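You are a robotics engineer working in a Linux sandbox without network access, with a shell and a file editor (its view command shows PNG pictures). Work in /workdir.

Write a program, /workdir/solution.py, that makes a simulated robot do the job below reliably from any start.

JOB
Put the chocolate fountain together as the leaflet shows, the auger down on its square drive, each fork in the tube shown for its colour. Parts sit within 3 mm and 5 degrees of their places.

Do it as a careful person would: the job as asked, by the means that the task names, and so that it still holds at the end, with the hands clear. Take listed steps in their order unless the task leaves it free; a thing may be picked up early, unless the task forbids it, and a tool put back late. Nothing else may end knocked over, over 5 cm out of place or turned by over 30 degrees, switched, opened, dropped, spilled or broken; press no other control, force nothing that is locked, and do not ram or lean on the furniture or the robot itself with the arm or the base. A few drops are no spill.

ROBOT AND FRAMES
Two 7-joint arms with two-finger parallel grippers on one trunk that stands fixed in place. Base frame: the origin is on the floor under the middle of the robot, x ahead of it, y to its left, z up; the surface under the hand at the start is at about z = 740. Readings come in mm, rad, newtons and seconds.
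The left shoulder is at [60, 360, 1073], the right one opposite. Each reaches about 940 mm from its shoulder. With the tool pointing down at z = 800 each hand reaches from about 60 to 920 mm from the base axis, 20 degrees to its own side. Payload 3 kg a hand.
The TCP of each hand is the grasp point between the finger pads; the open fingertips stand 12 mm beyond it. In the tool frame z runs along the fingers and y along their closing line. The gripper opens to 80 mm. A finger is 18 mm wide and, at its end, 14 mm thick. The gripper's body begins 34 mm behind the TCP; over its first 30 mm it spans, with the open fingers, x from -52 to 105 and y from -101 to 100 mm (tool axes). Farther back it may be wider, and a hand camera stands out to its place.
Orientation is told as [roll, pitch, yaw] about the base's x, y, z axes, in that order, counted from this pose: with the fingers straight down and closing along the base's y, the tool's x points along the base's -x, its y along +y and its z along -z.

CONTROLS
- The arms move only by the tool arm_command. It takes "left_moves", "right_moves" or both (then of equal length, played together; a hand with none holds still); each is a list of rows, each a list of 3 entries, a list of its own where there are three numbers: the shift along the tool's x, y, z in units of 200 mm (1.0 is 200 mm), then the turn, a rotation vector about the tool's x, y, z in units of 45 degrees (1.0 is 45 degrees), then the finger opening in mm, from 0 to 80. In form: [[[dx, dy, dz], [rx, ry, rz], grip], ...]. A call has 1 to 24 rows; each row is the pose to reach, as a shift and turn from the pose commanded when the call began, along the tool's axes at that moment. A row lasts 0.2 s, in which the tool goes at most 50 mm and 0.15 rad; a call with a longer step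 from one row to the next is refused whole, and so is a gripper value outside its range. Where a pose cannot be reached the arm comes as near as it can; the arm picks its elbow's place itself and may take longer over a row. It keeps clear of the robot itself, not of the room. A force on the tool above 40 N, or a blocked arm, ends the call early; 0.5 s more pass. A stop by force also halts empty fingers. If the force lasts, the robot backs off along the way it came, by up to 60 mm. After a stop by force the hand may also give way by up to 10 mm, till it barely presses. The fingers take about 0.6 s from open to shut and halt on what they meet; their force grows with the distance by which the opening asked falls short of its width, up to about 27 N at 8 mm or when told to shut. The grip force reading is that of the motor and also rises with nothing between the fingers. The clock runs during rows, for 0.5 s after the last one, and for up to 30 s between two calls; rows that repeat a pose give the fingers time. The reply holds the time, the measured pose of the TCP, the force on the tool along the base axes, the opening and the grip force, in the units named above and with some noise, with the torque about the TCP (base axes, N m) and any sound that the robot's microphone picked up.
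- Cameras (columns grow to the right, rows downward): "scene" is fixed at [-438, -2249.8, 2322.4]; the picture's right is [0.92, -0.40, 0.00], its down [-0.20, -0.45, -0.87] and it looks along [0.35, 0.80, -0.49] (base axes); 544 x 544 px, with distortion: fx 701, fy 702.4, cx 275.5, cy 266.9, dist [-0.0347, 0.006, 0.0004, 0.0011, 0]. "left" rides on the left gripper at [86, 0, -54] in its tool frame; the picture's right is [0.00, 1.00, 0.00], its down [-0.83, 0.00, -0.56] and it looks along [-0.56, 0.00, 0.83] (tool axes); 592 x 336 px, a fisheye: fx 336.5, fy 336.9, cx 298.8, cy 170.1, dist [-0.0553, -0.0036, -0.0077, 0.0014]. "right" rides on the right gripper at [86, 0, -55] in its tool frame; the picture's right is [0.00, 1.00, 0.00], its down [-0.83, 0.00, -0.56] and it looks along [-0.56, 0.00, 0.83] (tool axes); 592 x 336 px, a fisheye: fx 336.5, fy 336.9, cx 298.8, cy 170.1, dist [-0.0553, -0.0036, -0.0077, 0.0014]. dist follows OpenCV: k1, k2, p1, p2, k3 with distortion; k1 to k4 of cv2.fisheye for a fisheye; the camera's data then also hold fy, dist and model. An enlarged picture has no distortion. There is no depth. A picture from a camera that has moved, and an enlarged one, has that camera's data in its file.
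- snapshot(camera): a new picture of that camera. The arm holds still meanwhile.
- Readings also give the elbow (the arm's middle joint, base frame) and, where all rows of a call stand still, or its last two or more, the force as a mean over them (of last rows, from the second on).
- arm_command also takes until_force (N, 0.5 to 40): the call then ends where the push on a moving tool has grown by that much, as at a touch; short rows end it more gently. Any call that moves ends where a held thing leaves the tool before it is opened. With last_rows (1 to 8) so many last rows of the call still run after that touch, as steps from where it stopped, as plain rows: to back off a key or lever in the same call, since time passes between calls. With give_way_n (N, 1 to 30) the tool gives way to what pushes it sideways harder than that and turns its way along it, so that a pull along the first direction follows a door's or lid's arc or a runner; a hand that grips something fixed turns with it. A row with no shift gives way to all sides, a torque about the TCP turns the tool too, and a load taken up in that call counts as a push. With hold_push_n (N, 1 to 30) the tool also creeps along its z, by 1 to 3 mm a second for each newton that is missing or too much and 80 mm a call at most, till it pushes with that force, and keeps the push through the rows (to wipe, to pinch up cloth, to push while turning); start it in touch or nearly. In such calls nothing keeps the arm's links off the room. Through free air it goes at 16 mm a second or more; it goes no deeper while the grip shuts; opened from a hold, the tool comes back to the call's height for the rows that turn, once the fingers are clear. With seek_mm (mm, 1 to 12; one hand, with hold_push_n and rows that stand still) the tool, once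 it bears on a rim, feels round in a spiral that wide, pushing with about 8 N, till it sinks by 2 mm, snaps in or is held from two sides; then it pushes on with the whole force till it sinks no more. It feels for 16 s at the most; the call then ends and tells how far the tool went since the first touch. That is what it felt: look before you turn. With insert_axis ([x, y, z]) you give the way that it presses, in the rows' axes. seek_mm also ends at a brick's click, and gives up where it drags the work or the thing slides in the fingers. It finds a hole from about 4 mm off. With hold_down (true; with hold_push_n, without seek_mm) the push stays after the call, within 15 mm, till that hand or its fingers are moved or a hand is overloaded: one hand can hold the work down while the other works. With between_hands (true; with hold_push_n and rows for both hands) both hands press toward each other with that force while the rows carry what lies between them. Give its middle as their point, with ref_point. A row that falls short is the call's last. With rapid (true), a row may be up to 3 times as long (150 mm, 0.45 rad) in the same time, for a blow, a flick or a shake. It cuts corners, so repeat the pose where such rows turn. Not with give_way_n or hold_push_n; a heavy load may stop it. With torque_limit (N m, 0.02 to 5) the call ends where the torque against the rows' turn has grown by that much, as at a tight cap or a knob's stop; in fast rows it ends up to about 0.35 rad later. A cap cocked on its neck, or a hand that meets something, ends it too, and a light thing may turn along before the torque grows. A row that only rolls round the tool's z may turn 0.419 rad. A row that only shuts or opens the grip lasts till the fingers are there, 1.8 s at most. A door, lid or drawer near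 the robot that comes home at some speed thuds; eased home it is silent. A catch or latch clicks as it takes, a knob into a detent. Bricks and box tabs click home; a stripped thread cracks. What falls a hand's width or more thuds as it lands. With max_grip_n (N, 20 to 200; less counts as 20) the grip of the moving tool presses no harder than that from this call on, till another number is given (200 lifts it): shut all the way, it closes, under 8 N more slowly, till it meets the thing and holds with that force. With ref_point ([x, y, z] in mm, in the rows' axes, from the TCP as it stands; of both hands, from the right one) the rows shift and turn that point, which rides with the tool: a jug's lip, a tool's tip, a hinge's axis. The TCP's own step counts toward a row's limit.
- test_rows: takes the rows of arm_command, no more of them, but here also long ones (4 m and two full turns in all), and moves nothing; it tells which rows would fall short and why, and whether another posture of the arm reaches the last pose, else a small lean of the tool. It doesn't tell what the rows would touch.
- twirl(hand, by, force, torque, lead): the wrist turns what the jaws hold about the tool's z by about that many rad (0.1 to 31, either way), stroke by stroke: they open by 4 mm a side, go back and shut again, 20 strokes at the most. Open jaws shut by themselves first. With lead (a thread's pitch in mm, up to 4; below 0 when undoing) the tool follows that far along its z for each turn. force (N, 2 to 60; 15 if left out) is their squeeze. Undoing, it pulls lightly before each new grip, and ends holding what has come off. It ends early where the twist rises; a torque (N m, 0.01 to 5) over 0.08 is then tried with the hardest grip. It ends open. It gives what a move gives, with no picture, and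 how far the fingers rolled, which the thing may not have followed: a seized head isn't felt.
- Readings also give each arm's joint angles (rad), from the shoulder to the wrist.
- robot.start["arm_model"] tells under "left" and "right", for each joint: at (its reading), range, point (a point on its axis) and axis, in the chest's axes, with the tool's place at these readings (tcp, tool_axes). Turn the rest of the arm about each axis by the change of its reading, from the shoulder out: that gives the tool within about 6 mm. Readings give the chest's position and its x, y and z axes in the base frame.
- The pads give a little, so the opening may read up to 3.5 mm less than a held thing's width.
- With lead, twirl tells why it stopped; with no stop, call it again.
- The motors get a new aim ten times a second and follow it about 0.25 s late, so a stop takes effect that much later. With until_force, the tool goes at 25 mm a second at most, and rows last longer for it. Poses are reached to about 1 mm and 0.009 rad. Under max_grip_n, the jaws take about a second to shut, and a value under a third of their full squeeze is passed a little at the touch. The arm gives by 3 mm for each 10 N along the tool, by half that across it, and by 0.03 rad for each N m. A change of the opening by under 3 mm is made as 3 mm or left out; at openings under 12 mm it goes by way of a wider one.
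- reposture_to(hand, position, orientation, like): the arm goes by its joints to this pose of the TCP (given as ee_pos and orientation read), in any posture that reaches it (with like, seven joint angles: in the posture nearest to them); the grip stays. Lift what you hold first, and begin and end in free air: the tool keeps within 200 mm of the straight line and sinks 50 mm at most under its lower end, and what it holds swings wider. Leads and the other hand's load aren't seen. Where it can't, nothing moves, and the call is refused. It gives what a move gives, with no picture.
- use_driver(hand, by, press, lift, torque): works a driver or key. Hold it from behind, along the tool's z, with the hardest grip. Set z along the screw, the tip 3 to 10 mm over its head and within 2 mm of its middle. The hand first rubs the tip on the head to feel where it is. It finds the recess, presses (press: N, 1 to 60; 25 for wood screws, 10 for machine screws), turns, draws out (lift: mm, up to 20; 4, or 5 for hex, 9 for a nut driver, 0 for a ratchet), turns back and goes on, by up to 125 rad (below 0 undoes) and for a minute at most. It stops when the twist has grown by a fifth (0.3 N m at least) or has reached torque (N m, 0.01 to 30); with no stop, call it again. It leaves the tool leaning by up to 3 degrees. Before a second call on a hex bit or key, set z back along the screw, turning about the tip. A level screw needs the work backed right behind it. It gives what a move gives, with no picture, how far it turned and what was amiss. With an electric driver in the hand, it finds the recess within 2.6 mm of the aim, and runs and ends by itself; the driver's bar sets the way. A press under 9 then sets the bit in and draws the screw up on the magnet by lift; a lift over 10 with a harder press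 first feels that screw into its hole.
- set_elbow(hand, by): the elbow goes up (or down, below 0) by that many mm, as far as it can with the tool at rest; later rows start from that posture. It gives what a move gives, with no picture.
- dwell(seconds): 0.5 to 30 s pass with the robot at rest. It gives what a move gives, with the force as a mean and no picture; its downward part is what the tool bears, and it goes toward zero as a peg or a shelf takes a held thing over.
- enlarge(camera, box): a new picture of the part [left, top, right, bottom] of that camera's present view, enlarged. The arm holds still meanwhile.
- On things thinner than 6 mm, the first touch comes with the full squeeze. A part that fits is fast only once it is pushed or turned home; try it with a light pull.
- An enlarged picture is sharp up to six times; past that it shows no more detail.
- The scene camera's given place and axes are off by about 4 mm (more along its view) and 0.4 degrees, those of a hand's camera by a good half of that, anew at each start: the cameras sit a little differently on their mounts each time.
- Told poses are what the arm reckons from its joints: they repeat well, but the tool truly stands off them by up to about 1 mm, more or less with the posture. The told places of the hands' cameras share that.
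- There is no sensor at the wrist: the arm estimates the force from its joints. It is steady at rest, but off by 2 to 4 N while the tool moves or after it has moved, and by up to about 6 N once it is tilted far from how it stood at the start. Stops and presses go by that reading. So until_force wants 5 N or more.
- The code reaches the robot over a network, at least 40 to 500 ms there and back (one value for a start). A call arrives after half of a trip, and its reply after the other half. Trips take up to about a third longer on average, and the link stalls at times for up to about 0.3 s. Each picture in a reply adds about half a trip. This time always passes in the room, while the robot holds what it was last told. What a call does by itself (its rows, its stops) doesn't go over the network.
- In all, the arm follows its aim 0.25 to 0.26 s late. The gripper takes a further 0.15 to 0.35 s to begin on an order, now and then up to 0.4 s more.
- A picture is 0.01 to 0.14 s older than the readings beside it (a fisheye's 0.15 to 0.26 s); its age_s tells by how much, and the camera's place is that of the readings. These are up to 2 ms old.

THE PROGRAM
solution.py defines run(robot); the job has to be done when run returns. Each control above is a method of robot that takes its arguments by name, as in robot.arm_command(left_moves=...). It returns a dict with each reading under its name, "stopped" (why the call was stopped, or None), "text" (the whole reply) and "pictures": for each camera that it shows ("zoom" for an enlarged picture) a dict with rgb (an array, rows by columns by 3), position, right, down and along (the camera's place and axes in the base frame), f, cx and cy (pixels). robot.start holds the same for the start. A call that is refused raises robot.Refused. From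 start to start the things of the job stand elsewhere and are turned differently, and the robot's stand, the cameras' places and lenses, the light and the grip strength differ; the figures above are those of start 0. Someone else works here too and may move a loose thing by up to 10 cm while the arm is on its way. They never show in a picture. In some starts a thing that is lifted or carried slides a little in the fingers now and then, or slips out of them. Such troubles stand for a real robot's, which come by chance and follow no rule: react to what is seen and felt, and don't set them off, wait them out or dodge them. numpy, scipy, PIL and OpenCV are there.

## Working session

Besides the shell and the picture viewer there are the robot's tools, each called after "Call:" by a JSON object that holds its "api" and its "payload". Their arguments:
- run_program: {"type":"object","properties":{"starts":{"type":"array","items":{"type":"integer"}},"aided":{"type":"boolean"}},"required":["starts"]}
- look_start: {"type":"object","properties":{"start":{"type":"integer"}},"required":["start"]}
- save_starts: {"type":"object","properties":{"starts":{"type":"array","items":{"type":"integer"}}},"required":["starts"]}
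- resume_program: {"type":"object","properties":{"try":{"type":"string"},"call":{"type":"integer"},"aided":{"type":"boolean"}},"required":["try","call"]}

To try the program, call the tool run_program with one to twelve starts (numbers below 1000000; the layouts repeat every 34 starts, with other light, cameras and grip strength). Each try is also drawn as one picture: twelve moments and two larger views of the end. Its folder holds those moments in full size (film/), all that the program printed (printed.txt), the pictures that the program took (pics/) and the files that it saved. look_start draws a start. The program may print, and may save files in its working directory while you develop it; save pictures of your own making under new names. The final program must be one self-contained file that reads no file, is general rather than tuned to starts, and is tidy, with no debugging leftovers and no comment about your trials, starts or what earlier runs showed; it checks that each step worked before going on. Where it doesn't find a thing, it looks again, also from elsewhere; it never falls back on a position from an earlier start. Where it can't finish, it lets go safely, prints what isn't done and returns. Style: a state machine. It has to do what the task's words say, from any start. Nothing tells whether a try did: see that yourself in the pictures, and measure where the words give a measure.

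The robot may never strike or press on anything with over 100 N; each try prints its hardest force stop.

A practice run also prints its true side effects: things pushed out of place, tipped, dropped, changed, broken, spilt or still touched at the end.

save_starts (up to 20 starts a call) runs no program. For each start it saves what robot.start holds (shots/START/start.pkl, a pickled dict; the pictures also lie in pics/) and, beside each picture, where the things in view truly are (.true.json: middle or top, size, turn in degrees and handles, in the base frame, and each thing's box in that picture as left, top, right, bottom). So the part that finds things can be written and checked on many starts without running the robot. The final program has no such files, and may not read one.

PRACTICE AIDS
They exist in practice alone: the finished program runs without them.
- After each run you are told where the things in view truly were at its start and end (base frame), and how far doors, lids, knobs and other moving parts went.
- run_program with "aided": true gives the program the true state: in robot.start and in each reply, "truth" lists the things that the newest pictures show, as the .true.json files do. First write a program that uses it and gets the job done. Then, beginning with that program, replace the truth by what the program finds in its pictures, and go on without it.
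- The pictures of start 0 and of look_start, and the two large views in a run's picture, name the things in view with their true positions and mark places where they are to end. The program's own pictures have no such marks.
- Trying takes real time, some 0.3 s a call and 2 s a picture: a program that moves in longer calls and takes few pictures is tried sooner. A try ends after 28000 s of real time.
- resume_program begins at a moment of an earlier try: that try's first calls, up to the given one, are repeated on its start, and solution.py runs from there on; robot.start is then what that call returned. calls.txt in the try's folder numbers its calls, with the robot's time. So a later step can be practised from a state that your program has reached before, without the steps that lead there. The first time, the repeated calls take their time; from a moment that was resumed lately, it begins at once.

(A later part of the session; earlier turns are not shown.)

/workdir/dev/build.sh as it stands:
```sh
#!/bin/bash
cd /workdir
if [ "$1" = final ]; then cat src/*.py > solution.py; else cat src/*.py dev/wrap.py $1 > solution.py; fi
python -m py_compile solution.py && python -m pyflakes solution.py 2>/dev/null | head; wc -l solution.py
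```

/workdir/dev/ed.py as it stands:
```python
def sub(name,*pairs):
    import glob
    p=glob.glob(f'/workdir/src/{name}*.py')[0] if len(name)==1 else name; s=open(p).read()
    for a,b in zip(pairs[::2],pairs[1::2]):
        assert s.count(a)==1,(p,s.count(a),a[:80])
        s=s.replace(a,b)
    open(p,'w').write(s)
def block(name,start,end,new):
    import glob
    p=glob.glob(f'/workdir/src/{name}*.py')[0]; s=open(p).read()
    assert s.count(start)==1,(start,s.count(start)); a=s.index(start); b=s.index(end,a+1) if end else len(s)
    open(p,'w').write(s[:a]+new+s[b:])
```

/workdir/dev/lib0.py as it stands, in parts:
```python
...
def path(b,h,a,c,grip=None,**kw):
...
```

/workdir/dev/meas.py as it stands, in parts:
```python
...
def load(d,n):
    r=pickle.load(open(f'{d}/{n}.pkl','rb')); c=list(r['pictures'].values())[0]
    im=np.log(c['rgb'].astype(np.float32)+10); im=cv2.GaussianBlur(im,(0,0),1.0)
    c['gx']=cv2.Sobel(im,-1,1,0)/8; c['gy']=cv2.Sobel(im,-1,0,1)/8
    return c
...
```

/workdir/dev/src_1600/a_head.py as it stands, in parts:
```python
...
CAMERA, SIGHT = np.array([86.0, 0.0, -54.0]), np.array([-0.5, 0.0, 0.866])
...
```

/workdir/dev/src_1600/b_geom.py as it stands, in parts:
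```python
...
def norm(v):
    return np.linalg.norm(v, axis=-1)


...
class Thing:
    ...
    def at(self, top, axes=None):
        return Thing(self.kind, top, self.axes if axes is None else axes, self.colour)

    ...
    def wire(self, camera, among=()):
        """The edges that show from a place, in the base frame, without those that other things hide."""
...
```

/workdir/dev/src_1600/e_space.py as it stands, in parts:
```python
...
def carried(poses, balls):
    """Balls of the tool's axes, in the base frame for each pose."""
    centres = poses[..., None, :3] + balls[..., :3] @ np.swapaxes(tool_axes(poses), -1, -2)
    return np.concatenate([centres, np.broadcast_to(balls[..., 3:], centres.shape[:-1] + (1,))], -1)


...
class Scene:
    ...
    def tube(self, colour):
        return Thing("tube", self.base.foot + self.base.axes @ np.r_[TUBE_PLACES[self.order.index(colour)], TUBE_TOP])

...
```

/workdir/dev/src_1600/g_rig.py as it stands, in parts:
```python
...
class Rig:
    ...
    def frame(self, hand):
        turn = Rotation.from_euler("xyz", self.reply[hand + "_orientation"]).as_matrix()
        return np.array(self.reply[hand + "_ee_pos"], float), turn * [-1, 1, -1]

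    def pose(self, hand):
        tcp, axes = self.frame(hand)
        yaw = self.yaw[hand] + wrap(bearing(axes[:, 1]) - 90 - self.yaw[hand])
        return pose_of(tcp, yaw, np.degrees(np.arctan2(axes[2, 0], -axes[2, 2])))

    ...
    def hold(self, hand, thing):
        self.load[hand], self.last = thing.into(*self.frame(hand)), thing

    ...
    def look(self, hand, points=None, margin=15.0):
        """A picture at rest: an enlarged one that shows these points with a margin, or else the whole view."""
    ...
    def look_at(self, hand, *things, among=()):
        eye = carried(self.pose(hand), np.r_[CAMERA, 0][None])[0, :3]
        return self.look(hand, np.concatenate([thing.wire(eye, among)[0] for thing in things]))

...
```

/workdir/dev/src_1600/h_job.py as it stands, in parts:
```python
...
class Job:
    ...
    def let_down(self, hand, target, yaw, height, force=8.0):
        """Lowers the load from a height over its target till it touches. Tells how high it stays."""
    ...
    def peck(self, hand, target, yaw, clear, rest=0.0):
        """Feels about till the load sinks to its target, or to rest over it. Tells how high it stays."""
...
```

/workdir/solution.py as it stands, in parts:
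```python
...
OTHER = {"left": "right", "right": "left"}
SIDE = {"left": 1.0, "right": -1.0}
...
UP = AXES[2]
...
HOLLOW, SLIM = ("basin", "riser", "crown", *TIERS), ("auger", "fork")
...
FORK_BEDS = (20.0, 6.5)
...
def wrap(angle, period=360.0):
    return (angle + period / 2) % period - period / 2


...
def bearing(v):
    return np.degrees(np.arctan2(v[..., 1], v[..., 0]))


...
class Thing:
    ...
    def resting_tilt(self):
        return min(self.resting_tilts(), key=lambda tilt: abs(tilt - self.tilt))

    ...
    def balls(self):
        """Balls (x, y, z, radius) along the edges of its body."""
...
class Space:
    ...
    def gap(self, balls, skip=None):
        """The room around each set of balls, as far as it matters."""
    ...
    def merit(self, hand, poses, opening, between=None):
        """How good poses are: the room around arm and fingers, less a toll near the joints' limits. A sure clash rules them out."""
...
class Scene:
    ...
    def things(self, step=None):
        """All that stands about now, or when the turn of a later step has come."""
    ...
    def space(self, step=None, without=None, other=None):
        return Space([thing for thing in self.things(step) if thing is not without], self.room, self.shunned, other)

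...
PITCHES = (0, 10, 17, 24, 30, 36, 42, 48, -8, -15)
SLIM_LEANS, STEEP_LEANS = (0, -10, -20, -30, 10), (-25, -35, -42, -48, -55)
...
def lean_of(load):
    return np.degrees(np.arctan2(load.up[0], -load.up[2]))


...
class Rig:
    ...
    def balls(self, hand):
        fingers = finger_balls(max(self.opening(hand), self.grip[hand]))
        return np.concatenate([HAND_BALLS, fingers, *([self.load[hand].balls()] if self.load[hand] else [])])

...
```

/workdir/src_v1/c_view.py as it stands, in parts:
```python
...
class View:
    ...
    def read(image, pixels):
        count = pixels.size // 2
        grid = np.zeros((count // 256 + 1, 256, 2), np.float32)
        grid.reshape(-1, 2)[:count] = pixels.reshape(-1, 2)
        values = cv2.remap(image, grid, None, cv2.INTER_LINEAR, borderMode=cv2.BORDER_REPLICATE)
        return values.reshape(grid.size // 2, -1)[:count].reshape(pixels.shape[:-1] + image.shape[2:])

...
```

```bash
cd /workdir && python - <<'E'
import sys; sys.path.insert(0,'/workdir/dev')
from ed import sub
sub('g', '''    def look_at(self, hand, *things, among=()):
        eye = carried(self.pose(hand), np.r_[CAMERA, 0][None])[0, :3]
        return self.look(hand, np.concatenate([thing.wire(eye, among)[0] for thing in things]))
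''', '''    def look_at(self, hand, *things, among=()):
        return self.look(hand, np.concatenate([thing.wire(self.eye(hand), among)[0] for thing in things]))
''', '''    def opening(self, hand):
''', '''    def eye(self, hand):
        tcp, axes = self.frame(hand)
        return tcp + axes @ CAMERA

    def opening(self, hand):
''')
sub('h', '''        self.peck(hand, target, yaw, clear)
        return self.check_seated

    def check_seated''', '''        self.peck(hand, target, yaw, clear)
        return self.centre_fork

    def centre_fork(self):
        """Sets the fork down again if it stands off the middle of its tube. The camera tells only the line of sight on which
        it lies; how far along follows from the height at which its handle has met the tube."""
        rig, hand, target = self.rig, self.errand.placer, self.errand.target
        held = rig.held(hand)
        sight = (held.middle + held.foot) / 2 - rig.eye(hand)
        rig.hold(hand, held.at(held.top + sight * (target.top - held.top)[2] / sight[2]))
        if norm(rig.held(hand).middle - target.middle) > 1.5:
            self.let_down(hand, target, rig.pose(hand)[3], 3.0)
        return self.check_seated

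    def check_seated''')
E
grep -n "^def carried" -A6 src/b_geom.py; grep -n "^def tool_axes" -A10 src/b_geom.py; dev/build.sh; awk 'length>140 {print FILENAME":"FNR": "length}' src/*.py
```

```text
56:def tool_axes(pose):
57-    """The tool's x, y and z as columns."""
58-    ahead, pitch = heading(pose[..., 3]), np.radians(pose[..., 4])[..., None]
59-    return np.stack([UP * np.sin(pitch) - ahead * np.cos(pitch), heading(pose[..., 3] + 90),
60-                     -UP * np.cos(pitch) - ahead * np.sin(pitch)], -1)
61-
62-
63-def shifted(pose, shift):
64-    return pose_of(pose[..., :3] + shift, pose[..., 3], pose[..., 4])
65-
66-
2255 solution.py
src/a_head.py:81: 145
src/c_view.py:202: 149
src/c_view.py:213: 151
src/c_view.py:226: 141
src/f_plan.py:28: 143
src/f_plan.py:189: 143
src/f_plan.py:254: 153
src/f_plan.py:255: 141
src/f_plan.py:257: 144
src/h_job.py:70: 145
src/h_job.py:71: 141
src/h_job.py:328: 141
src/h_job.py:505: 141
```

Call:
{"api": "run_program", "payload": {"starts": [437,305,439,6], "aided": true}}

```text
start 437: the program ran to its end; ended at 1341 s after 744 calls; force stops 0; side effects: none; picture: runs/038_start437/film.png
truly, at the start (base frame, mm): fountain base middle [525.0, 25.0, 797.0], turned 5.0 degrees; fountain basin middle [558.0, 270.0, 760.0], turned 9.0 degrees; riser tube middle [874.0, -229.0, 774.0], turned -159.0 degrees; large tier middle [507.0, 480.0, 758.0], turned 84.0 degrees; riser tube middle [727.0, -355.0, 774.0], turned 158.0 degrees; medium tier middle [800.0, 428.0, 757.0], turned 176.0 degrees; riser tube middle [383.0, -141.0, 774.0], turned 135.0 degrees; small tier middle [746.0, 169.0, 756.0], turned -23.0 degrees; fountain crown middle [749.0, -5.0, 756.0], turned 39.0 degrees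; auger middle [727.0, 293.0, 850.0], turned -125.0 degrees; dipping fork middle [642.0, -232.0, 760.0], turned -85.0 degrees; dipping fork middle [636.0, -160.0, 760.0], turned -85.0 degrees; dipping fork middle [645.0, -268.0, 760.0], turned -85.0 degrees; dipping fork middle [639.0, -196.0, 760.0], turned -85.0 degrees; narrow pot middle [727.0, 293.0, 777.0], turned -125.0 degrees; fork rest middle [629.0, -215.0, 749.0], turned -85.0 degrees
truly, at the end (base frame, mm): fountain base middle [525.0, 25.0, 797.0], turned 5.0 degrees; fountain basin middle [492.0, 24.0, 845.0], turned -22.0 degrees; riser tube middle [493.0, 24.0, 987.0], turned -129.0 degrees; large tier middle [493.0, 23.0, 879.0], turned -6.0 degrees; riser tube middle [493.0, 24.0, 931.0], turned -180.0 degrees; medium tier middle [493.0, 24.0, 936.0], turned 86.0 degrees; riser tube middle [493.0, 24.0, 876.0], turned 172.0 degrees; small tier middle [493.0, 24.0, 993.0], turned -31.0 degrees; fountain crown middle [493.0, 24.0, 1025.0], turned 136.0 degrees; auger middle [492.0, 24.0, 941.0], turned 6.0 degrees; dipping fork middle [623.0, -23.0, 832.0], turned 95.0 degrees; dipping fork middle [619.0, 16.0, 832.0], turned 94.0 degrees; dipping fork middle [616.0, 52.0, 832.0], turned 95.0 degrees; dipping fork middle [614.0, 91.0, 832.0], turned 94.0 degrees; door slab middle [531.0, -495.0, 774.0], turned -90.0 degrees; side wall middle [573.0, -495.0, 776.0], turned -90.0 degrees
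END progress 13 troubles {} calls 744 cpu 69 t 1340.3

start 305: the program ran to its end; ended at 1344 s after 905 calls; force stops 0; side effects: none; picture: runs/038_start305/film.png
truly, at the start (base frame, mm): fountain base middle [510.0, 52.0, 797.0], turned 46.0 degrees; fountain basin middle [589.0, 313.0, 760.0], turned -96.0 degrees; riser tube middle [754.0, -74.0, 774.0], turned 170.0 degrees; large tier middle [536.0, 519.0, 758.0], turned -113.0 degrees; riser tube middle [879.0, -175.0, 774.0], turned 146.0 degrees; medium tier middle [854.0, 522.0, 757.0], turned -34.0 degrees; riser tube middle [777.0, -228.0, 774.0], turned -67.0 degrees; small tier middle [723.0, 142.0, 756.0], turned -89.0 degrees; fountain crown middle [726.0, 28.0, 756.0], turned -111.0 degrees; auger middle [753.0, 338.0, 850.0], turned -123.0 degrees; dipping fork middle [588.0, -229.0, 760.0], turned -108.0 degrees; dipping fork middle [611.0, -161.0, 760.0], turned -108.0 degrees; dipping fork middle [577.0, -263.0, 760.0], turned -108.0 degrees; dipping fork middle [599.0, -195.0, 760.0], turned -108.0 degrees; narrow pot middle [753.0, 338.0, 777.0], turned -123.0 degrees; fork rest middle [582.0, -208.0, 749.0], turned -108.0 degrees
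truly, at the end (base frame, mm): fountain base middle [510.0, 52.0, 797.0], turned 46.0 degrees; fountain basin middle [486.0, 29.0, 845.0], turned -126.0 degrees; riser tube middle [486.0, 29.0, 876.0], turned -168.0 degrees; large tier middle [487.0, 28.0, 879.0], turned 159.0 degrees; riser tube middle [487.0, 28.0, 987.0], turned -178.0 degrees; medium tier middle [486.0, 29.0, 936.0], turned -40.0 degrees; riser tube middle [486.0, 29.0, 931.0], turned -30.0 degrees; small tier middle [486.0, 29.0, 993.0], turned -112.0 degrees; fountain crown middle [487.0, 28.0, 1025.0], turned -165.0 degrees; auger middle [486.0, 30.0, 941.0], turned -134.0 degrees; dipping fork middle [616.0, 79.0, 832.0], turned 136.0 degrees; dipping fork middle [590.0, 106.0, 832.0], turned 136.0 degrees; dipping fork middle [562.0, 133.0, 832.0], turned 158.0 degrees; dipping fork middle [534.0, 159.0, 832.0], turned 136.0 degrees; door slab middle [531.0, -445.0, 774.0], turned -90.0 degrees; side wall middle [573.0, -445.0, 776.0], turned -90.0 degrees
END progress 13 troubles {4: 1, 5: 1} calls 905 cpu 106 t 1343.9

start 439: the program ran to its end; ended at 1424 s after 803 calls; force stops 0; side effects: none; picture: runs/038_start439/film.png
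truly, at the start (base frame, mm): fountain base middle [630.0, -34.0, 797.0], turned 1.0 degrees; fountain basin middle [561.0, 219.0, 760.0], turned -31.0 degrees; riser tube middle [808.0, 13.0, 774.0], turned 37.0 degrees; large tier middle [551.0, 472.0, 758.0], turned 85.0 degrees; riser tube middle [819.0, -79.0, 774.0], turned 136.0 degrees; medium tier middle [874.0, 421.0, 757.0], turned 162.0 degrees; riser tube middle [727.0, -373.0, 774.0], turned -108.0 degrees; small tier middle [794.0, 167.0, 756.0], turned -99.0 degrees; fountain crown middle [875.0, -239.0, 756.0], turned -67.0 degrees; auger middle [800.0, 287.0, 850.0], turned -104.0 degrees; dipping fork middle [699.0, -272.0, 760.0], turned -91.0 degrees; dipping fork middle [701.0, -200.0, 760.0], turned -91.0 degrees; dipping fork middle [699.0, -308.0, 760.0], turned -91.0 degrees; dipping fork middle [700.0, -236.0, 760.0], turned -91.0 degrees; fork rest middle [688.0, -254.0, 749.0], turned -91.0 degrees; door slab middle [581.0, -495.0, 774.0], turned -90.0 degrees
truly, at the end (base frame, mm): fountain base middle [630.0, -34.0, 797.0], turned 1.0 degrees; fountain basin middle [597.0, -33.0, 845.0], turned -53.0 degrees; riser tube middle [597.0, -33.0, 876.0], turned -150.0 degrees; large tier middle [598.0, -34.0, 879.0], turned 3.0 degrees; riser tube middle [597.0, -34.0, 931.0], turned 9.0 degrees; medium tier middle [598.0, -34.0, 936.0], turned 5.0 degrees; riser tube middle [597.0, -34.0, 987.0], turned 4.0 degrees; small tier middle [598.0, -34.0, 993.0], turned -90.0 degrees; fountain crown middle [597.0, -34.0, 1025.0], turned 135.0 degrees; auger middle [596.0, -33.0, 941.0], turned -95.0 degrees; dipping fork middle [722.0, -89.0, 832.0], turned 90.0 degrees; dipping fork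 middle [722.0, -50.0, 832.0], turned 91.0 degrees; dipping fork middle [722.0, -12.0, 832.0], turned 91.0 degrees; dipping fork middle [721.0, 25.0, 832.0], turned 91.0 degrees; door slab middle [581.0, -495.0, 774.0], turned -90.0 degrees; side wall middle [623.0, -495.0, 776.0], turned -90.0 degrees
END progress 13 troubles {} calls 803 cpu 73 t 1424.0

start 6: the program ran to its end; ended at 1343 s after 798 calls; force stops 0; side effects: none; picture: runs/038_start6/film.png
truly, at the start (base frame, mm): fountain base middle [602.0, 16.0, 797.0], turned -16.0 degrees; fountain basin middle [653.0, 274.0, 760.0], turned -96.0 degrees; riser tube middle [508.0, -201.0, 774.0], turned 113.0 degrees; large tier middle [509.0, 482.0, 758.0], turned 69.0 degrees; riser tube middle [803.0, -105.0, 774.0], turned -3.0 degrees; medium tier middle [872.0, 508.0, 757.0], turned 122.0 degrees; riser tube middle [892.0, -216.0, 774.0], turned 133.0 degrees; small tier middle [819.0, 177.0, 756.0], turned -89.0 degrees; fountain crown middle [802.0, 26.0, 756.0], turned 170.0 degrees; auger middle [842.0, 337.0, 850.0], turned -99.0 degrees; dipping fork middle [665.0, -250.0, 760.0], turned -99.0 degrees; dipping fork middle [677.0, -179.0, 760.0], turned -99.0 degrees; dipping fork middle [660.0, -286.0, 760.0], turned -99.0 degrees; dipping fork middle [671.0, -214.0, 760.0], turned -99.0 degrees; fork rest middle [656.0, -230.0, 749.0], turned -99.0 degrees; narrow pot middle [842.0, 337.0, 777.0], turned -99.0 degrees
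truly, at the end (base frame, mm): fountain base middle [602.0, 16.0, 797.0], turned -16.0 degrees; fountain basin middle [571.0, 26.0, 845.0], turned -176.0 degrees; riser tube middle [571.0, 25.0, 876.0], turned 136.0 degrees; large tier middle [572.0, 25.0, 879.0], turned -16.0 degrees; riser tube middle [571.0, 25.0, 931.0], turned 13.0 degrees; medium tier middle [572.0, 25.0, 936.0], turned -137.0 degrees; riser tube middle [571.0, 25.0, 987.0], turned 13.0 degrees; small tier middle [571.0, 25.0, 993.0], turned -104.0 degrees; fountain crown middle [571.0, 25.0, 1025.0], turned 27.0 degrees; auger middle [570.0, 26.0, 941.0], turned -111.0 degrees; dipping fork middle [677.0, -63.0, 832.0], turned 97.0 degrees; dipping fork middle [685.0, -27.0, 832.0], turned 74.0 degrees; dipping fork middle [696.0, 10.0, 832.0], turned 67.0 degrees; dipping fork middle [707.0, 45.0, 832.0], turned 74.0 degrees; door slab middle [581.0, -495.0, 774.0], turned -90.0 degrees; side wall middle [623.0, -495.0, 776.0], turned -90.0 degrees
END progress 13 troubles {0: 1} calls 798 cpu 96 t 1342.9
```

```bash
cd /workdir; python dev/t30.py 038 | tail -8; python dev/off2.py 038; for s in 437 305 439 6; do echo == $s; awk '/take plant/{p=1} p' runs/038_start$s/log.txt | grep -E "take plant|down#|centre_fork|Trouble|: the" | cut -c1-110; grep -E "^[a-z_]+: " runs/038_start$s/log.txt; done
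```

```text
runs/038_start305 895 true [ 1.47 -2.09] foot-off [-1.78 -0.89] high -4.0 pitch -10
runs/038_start437 523 true [ 0.49 -0.41] foot-off [-2.66  0.53] high -4.4 pitch -9
runs/038_start6 624 true [1.11 0.27] foot-off [-1.45  0.48] high -3.5 pitch -8
runs/038_start6 786 true [-1.31 -0.51] foot-off [-2.98  0.6 ] high -3.1 pitch -7
16 [-0.52  0.7  -0.7 ] sd before 1.0031246058646535 after 0.727612268181478 max 1.9285061318109125
12 [-0.37  0.16 -0.9 ] -0.20998615434734114 0.9240787695640068 0.7085628946224539 high -0.12500000000000003 0.6584388101157668 footoff [ 0.27 -0.06] [0.58 0.53]
side [-0.57  0.98] 0.7945185269645411 0.5741367927766066
runs/038_start305 2 [ 1.5 -2.1] 0 90.0
16 mean [-0.  -0.5] sd [1.  0.8] rms 1.4014856590652982 max 2.5499029890203784 tilt 0.0
0 [ 0.3 -0.7] [0.9 0.4]
1 [-0.  -0.5] [0.9 0.7]
2 [-0.3 -0.4] [1.1 1.1]
3 [-0.1 -0.5] [1.1 0.8]
== 437
[415 t764] take plant red fork right 21 pick[ 620.4 -234.2  766.4  185.1    0. ] drop[ 622.7  -23.4  900.4 -17
   down#478 high 69.9 foot-off [-0.4  0.5] yaw -175 F[2.6, -0.2, -1.4]
   down#486 high 69.2 foot-off [-0.2  0.1] yaw -175 F[1.6, 0.0, -1.6]
   down#492 high 69.1 foot-off [ 2.  -0.3] yaw -175 F[3.2, 0.1, -0.4]
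   down#498 high 68.9 foot-off [-0.7  1.9] yaw -175 F[3.8, 0.9, -1.2]
   down#504 high 69.1 foot-off [-1.5  0.5] yaw -175 F[2.4, 0.2, 0.3]
   down#509 high 69.1 foot-off [ 0.9 -2.2] yaw -175 F[1.6, 0.0, 0.6]
   down#512 high 69.1 foot-off [3.2 0.8] yaw -175 F[3.4, -0.8, -2.1]
   down#517 high 69.4 foot-off [0.  2.5] yaw -175 F[1.9, -0.2, -2.8]
   down#523 high -4.4 foot-off [-2.7  0.3] yaw -175 F[2.8, 0.5, -0.7]
[525 t940] centre_fork
[529 t946] take plant yellow fork right 21 pick[ 613.7 -162.3  766.4  185.3    0. ] drop[ 619.7   14.4  900.4 
   down#594 high -4.1 foot-off [-0.8 -0.8] yaw -175 F[2.7, -0.6, -0.2]
[596 t1075] centre_fork
   down#599 high 0.0 foot-off [0.4 0. ] yaw -175 F[2.7, -1.3, -1.9]
[603 t1084] take plant blue fork left 21 pick[ 617.1 -198.4  767.8 -174.8   10. ] drop[613.6  90.2 900.4 184.6
   down#664 high -0.8 foot-off [1.  0.4] yaw 185 F[-0.6, 2.3, -0.2]
[664 t1198] centre_fork
[668 t1203] take plant green fork right 21 pick[ 623.7 -270.4  766.3  185.3    0. ] drop[ 616.6   52.3  900.4 
   down#727 high -4.7 foot-off [ 0.3 -0.2] yaw -175 F[1.6, 0.6, -1.3]
[729 t1314] centre_fork
   down#735 high 0.1 foot-off [ 0.6 -0.3] yaw -175 F[3.0, 0.1, -1.6]
== 305
[606 t916] take plant blue fork right 24 pick[ 578.  -187.9  766.4  161.8    0. ] drop[ 533.4  158.   899.  -1
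   down#669 high 0.1 foot-off [-0.9 -0.4] yaw -134 F[-1.9, -0.1, 1.8]
[669 t1008] centre_fork
[673 t1012] take plant red fork right 21 pick[ 566.5 -221.9  766.5  161.7    0. ] drop[ 615.    78.3  900.4 -1
   down#736 high -4.5 foot-off [-0.1 -0.4] yaw -134 F[-1.2, -2.1, 2.2]
[738 t1110] centre_fork
   down#742 high -0.2 foot-off [1.1 0.1] yaw -134 F[-0.6, 0.1, 0.6]
[746 t1118] take plant green fork right 22 pick[ 555.2 -256.1  766.4  154.3    0. ] drop[ 560.6  131.4  899.  
   down#801 high -1.5 foot-off [ 0.4 -0.3] yaw -112 F[-1.7, 0.3, 2.6]
[801 t1208] centre_fork
[805 t1212] take plant yellow fork right 21 pick[ 589.1 -153.6  766.3  161.8    0. ] drop[ 587.8  104.9  900.4
   down#867 high 69.8 foot-off [1.3 0.7] yaw -134 F[0.0, -0.3, 2.0]
   down#874 high 70.1 foot-off [-0.1  0.7] yaw -134 F[-0.9, -0.2, 2.8]
   down#880 high 70.0 foot-off [1.3 0.4] yaw -134 F[-1.6, -0.1, 1.1]
   down#883 high 70.3 foot-off [0.6 1.5] yaw -134 F[-0.3, -0.2, 2.6]
   down#889 high 70.0 foot-off [-2.2 -0.1] yaw -134 F[-1.8, -1.4, 1.8]
   down#895 high -4.0 foot-off [-0.6 -1.9] yaw -134 F[-0.5, -0.7, 2.6]
[897 t1331] centre_fork
seat: the medium tier has slipped out of the fingers
seat: the riser has slipped out of the fingers
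== 439
[454 t802] take plant blue fork right 9 pick[ 685.5 -235.8  766.3  178.5    0. ] drop[ 722.1   24.6  899.  -17
   down#513 high 1.1 foot-off [ 0.4 -0.5] yaw -179 F[-0.1, -0.2, 0.5]
[513 t905] centre_fork
[517 t910] take plant yellow fork right 11 pick[ 685.9 -199.6  768.4  141.   -15. ] drop[ 723.   -51.4  899.  
   down#584 high 0.4 foot-off [-0.4 -0.1] yaw -179 F[0.8, -1.9, 0.1]
[584 t1030] centre_fork
   down#624 high -2.3 foot-off [-1.2  0.4] yaw 90 F[0.2, 0.9, 1.2]
[626 t1106] take plant green fork left 11 pick[419.1  32.4 755.1 105.   17. ] drop[722.5 -13.4 899.  180.6   0
   down#688 high -0.9 foot-off [-0.4  1. ] yaw 181 F[-0.3, -0.5, 1.3]
[688 t1222] centre_fork
   down#736 high 2.1 foot-off [-0.4  0.2] yaw -90 F[-0.6, -1.4, 0.5]
[738 t1309] take plant red fork left 7 pick[ 419.4  -71.8  755.1 -120.    17. ] drop[723.4 -89.4 899.  180.6  
   down#793 high 0.4 foot-off [0.3 0.1] yaw 181 F[0.0, 0.2, 1.8]
[793 t1405] centre_fork
== 6
[497 t851] take plant green fork right 20 pick[ 638.1 -282.2  766.3  171.2    0. ] drop[ 697.6    9.4  900.4 -
   down#557 high 0.1 foot-off [1.  0.1] yaw -203 F[-1.1, 2.4, 1.3]
[557 t952] centre_fork
[561 t957] take plant red fork right 16 pick[ 644.  -246.4  766.3  171.     0. ] drop[ 676.9  -63.7  900.4 -19
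   down#624 high -3.5 foot-off [-1.5  0.3] yaw -173 F[0.3, 0.7, 1.3]
[626 t1072] centre_fork
[630 t1077] take plant blue fork left 13 pick[ 649.4 -211.1  768.4 -188.9   17. ] drop[708.   46.  899.  164.1
   down#685 high -0.3 foot-off [ 0.4 -1. ] yaw 164 F[0.2, -0.8, -1.0]
[685 t1175] centre_fork
[689 t1179] take plant yellow fork right 17 pick[ 654.6 -175.2  766.4  133.7    0. ] drop[ 687.3  -27.1  900.4
   down#745 high 70.2 foot-off [-0.3 -0.6] yaw -196 F[-2.0, 0.3, 2.1]
   down#753 high 70.5 foot-off [-0.7 -0.1] yaw -196 F[-1.1, 1.1, 2.1]
   down#756 high 70.6 foot-off [ 1.2 -0.6] yaw -196 F[-1.0, 1.5, 2.6]
   down#760 high 70.4 foot-off [0.5 2.2] yaw -196 F[-1.8, 1.9, 1.0]
   down#764 high 70.4 foot-off [-0.9  1.6] yaw -196 F[0.6, 1.0, -0.2]
   down#770 high 70.3 foot-off [ 0.6 -1.4] yaw -196 F[-0.1, 1.9, 0.3]
   down#773 high 70.5 foot-off [2.3 1.3] yaw -196 F[-1.6, 0.8, 1.0]
   down#780 high 70.8 foot-off [0.3 3.6] yaw -196 F[0.8, 0.5, 2.0]
   down#786 high -3.1 foot-off [-2.7  1.4] yaw -196 F[-0.4, 2.9, 0.7]
[788 t1324] centre_fork
take: the fingers have not caught the basin
```

```bash
cd /workdir && awk 'length>140 {print FILENAME":"FNR": "$0}' src/*.py
```

```text
src/a_head.py:81:     "pot": Kind(75.0, 0.0, 0.0, ((26, 0, 15), (19, 15, 75)), ((26, 0), (26, 3), (18.6, 30), (18.6, 75), (16, 75), (16, 8)), ((17, 75), (26, 2))),
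src/c_view.py:202:                 pixels = np.complex64(centre) + np.complex64(a - centre) * self.points[side].real + np.complex64(b - centre) * self.points[side].imag
src/c_view.py:213:         core = np.concatenate([circle(0.75 * radius, (low + high - self.thing.shape.height) / 2, 6)[0] for radius, low, high in self.thing.shape.body])
src/c_view.py:226:         return np.c_[places, TABLE + self.thing.drop(up) + askew * under * self.chance.random(count), up, self.chance.uniform(0, 360, count)]
src/f_plan.py:28:     leans = (SLIM_LEANS if thing.kind in SLIM else PITCHES) + STEEP_LEANS * bool(thing.kind == "auger" or thing.tilt > 10 and not thing.colour)
src/f_plan.py:189:                       *itertools.islice(scene.free_places(thing, thing.resting_tilt(), (hand, OTHER[placer]) if thing.lying else (hand,)), 60)]
src/f_plan.py:254:     gives = np.array(list(itertools.product((380, 450, 520), range(-270, 271, 90), TABLE + np.arange(200, 441, 80), yaws, [wrap(lean_of(load) + tilt)])))
src/f_plan.py:255:     takes = pose_of(gives[:, :3] + tool_axes(gives) @ (load.top - style.depth * load.up), gives[:, 3] - 180 * SIDE[taker], style.lean - tilt)
src/f_plan.py:257:     merits = np.min([*space.merit(giver, ways[0], opening), *space.merit(taker, ways[1], opening), space.gap(carried(gives, load.balls())) - 25,
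src/h_job.py:70:     options += [lying_fork(thing.colour, thing.top - HANDLE_LENGTH / 2 * thing.up, bearing(-thing.up), bed) for bed in FORK_BEDS if thing.colour]
src/h_job.py:71:     return next((option for option in options if abs(option.tilt - thing.tilt) < 6 and abs(option.middle[2] - thing.middle[2]) < 4.5), thing)
src/h_job.py:328:         pose = poses[np.argmax(rate(self.scene.space(), hand, poses, release_opening(target), clear * UP) - 0.1 * np.abs(poses[:, 3] - yaw))]
src/h_job.py:505:             for found in find_parts(plan, [thing.kind], [other for other in scene.things() if other is not thing and other.kind != "auger"]):
```

```bash
cd /workdir && python - <<'E'
import sys,ast,glob; sys.path.insert(0,'/workdir/dev')
from ed import sub
sub('h','target.middle) > 1.5:','target.middle) > 1.2:')
whole=lambda:ast.dump(ast.parse(''.join(open(f).read() for f in sorted(glob.glob('src/*.py')))))
before=whole()
sub('a','(16, 75), (16, 8)), ((17, 75), (26, 2))),','(16, 75), (16, 8)),\n                ((17, 75), (26, 2))),')
sub('c','pixels = np.complex64(centre) + np.complex64(a - centre) * self.points[side].real + np.complex64(b - centre) * self.points[side].imag',
 'pixels = (np.complex64(centre) + np.complex64(a - centre) * self.points[side].real\n                          + np.complex64(b - centre) * self.points[side].imag)',
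 '/ 2, 6)[0] for radius, low, high in self.thing.shape.body])','/ 2, 6)[0]\n                               for radius, low, high in self.thing.shape.body])',
 'self.chance.random(count), up, self.chance.uniform(0, 360, count)]','self.chance.random(count), up,\n                     self.chance.uniform(0, 360, count)]')
sub('f','leans = (SLIM_LEANS if thing.kind in SLIM else PITCHES) + STEEP_LEANS * bool(thing.kind == "auger" or thing.tilt > 10 and not thing.colour)',
 'leans = ((SLIM_LEANS if thing.kind in SLIM else PITCHES)\n             + STEEP_LEANS * bool(thing.kind == "auger" or thing.tilt > 10 and not thing.colour))',
 'thing.resting_tilt(), (hand, OTHER[placer]) if thing.lying else (hand,)), 60)]','thing.resting_tilt(),\n                                                          (hand, OTHER[placer]) if thing.lying else (hand,)), 60)]',
 'TABLE + np.arange(200, 441, 80), yaws, [wrap(lean_of(load) + tilt)])))','TABLE + np.arange(200, 441, 80), yaws,\n                                            [wrap(lean_of(load) + tilt)])))',
 'style.depth * load.up), gives[:, 3] - 180 * SIDE[taker], style.lean - tilt)','style.depth * load.up),\n                    gives[:, 3] - 180 * SIDE[taker], style.lean - tilt)',
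 '*space.merit(taker, ways[1], opening), space.gap(carried(gives, load.balls())) - 25,\n','*space.merit(taker, ways[1], opening),\n                     space.gap(carried(gives, load.balls())) - 25,\n')
sub('h','bearing(-thing.up), bed) for bed in FORK_BEDS if thing.colour]','bearing(-thing.up), bed)\n                for bed in FORK_BEDS if thing.colour]',
 'return next((option for option in options if abs(option.tilt','return next((option for option in options\n                 if abs(option.tilt',
 'clear * UP) - 0.1 * np.abs(poses[:, 3] - yaw))]','clear * UP)\n                               - 0.1 * np.abs(poses[:, 3] - yaw))]',
 '[other for other in scene.things() if other is not thing and other.kind != "auger"]):','[other for other in scene.things()\n                                                         if other is not thing and other.kind != "auger"]):')
print('same code:',before==whole())
E
dev/build.sh final && cp solution.py dev/final_v4.py && awk 'length>140' solution.py | wc -l && diff dev/final_v3.py solution.py | grep -c '^[<>]'; grep -nE "pickle|truth|_D\.|[^.]open\(" solution.py
```

```text
same code: True
2172 solution.py
0
57
```

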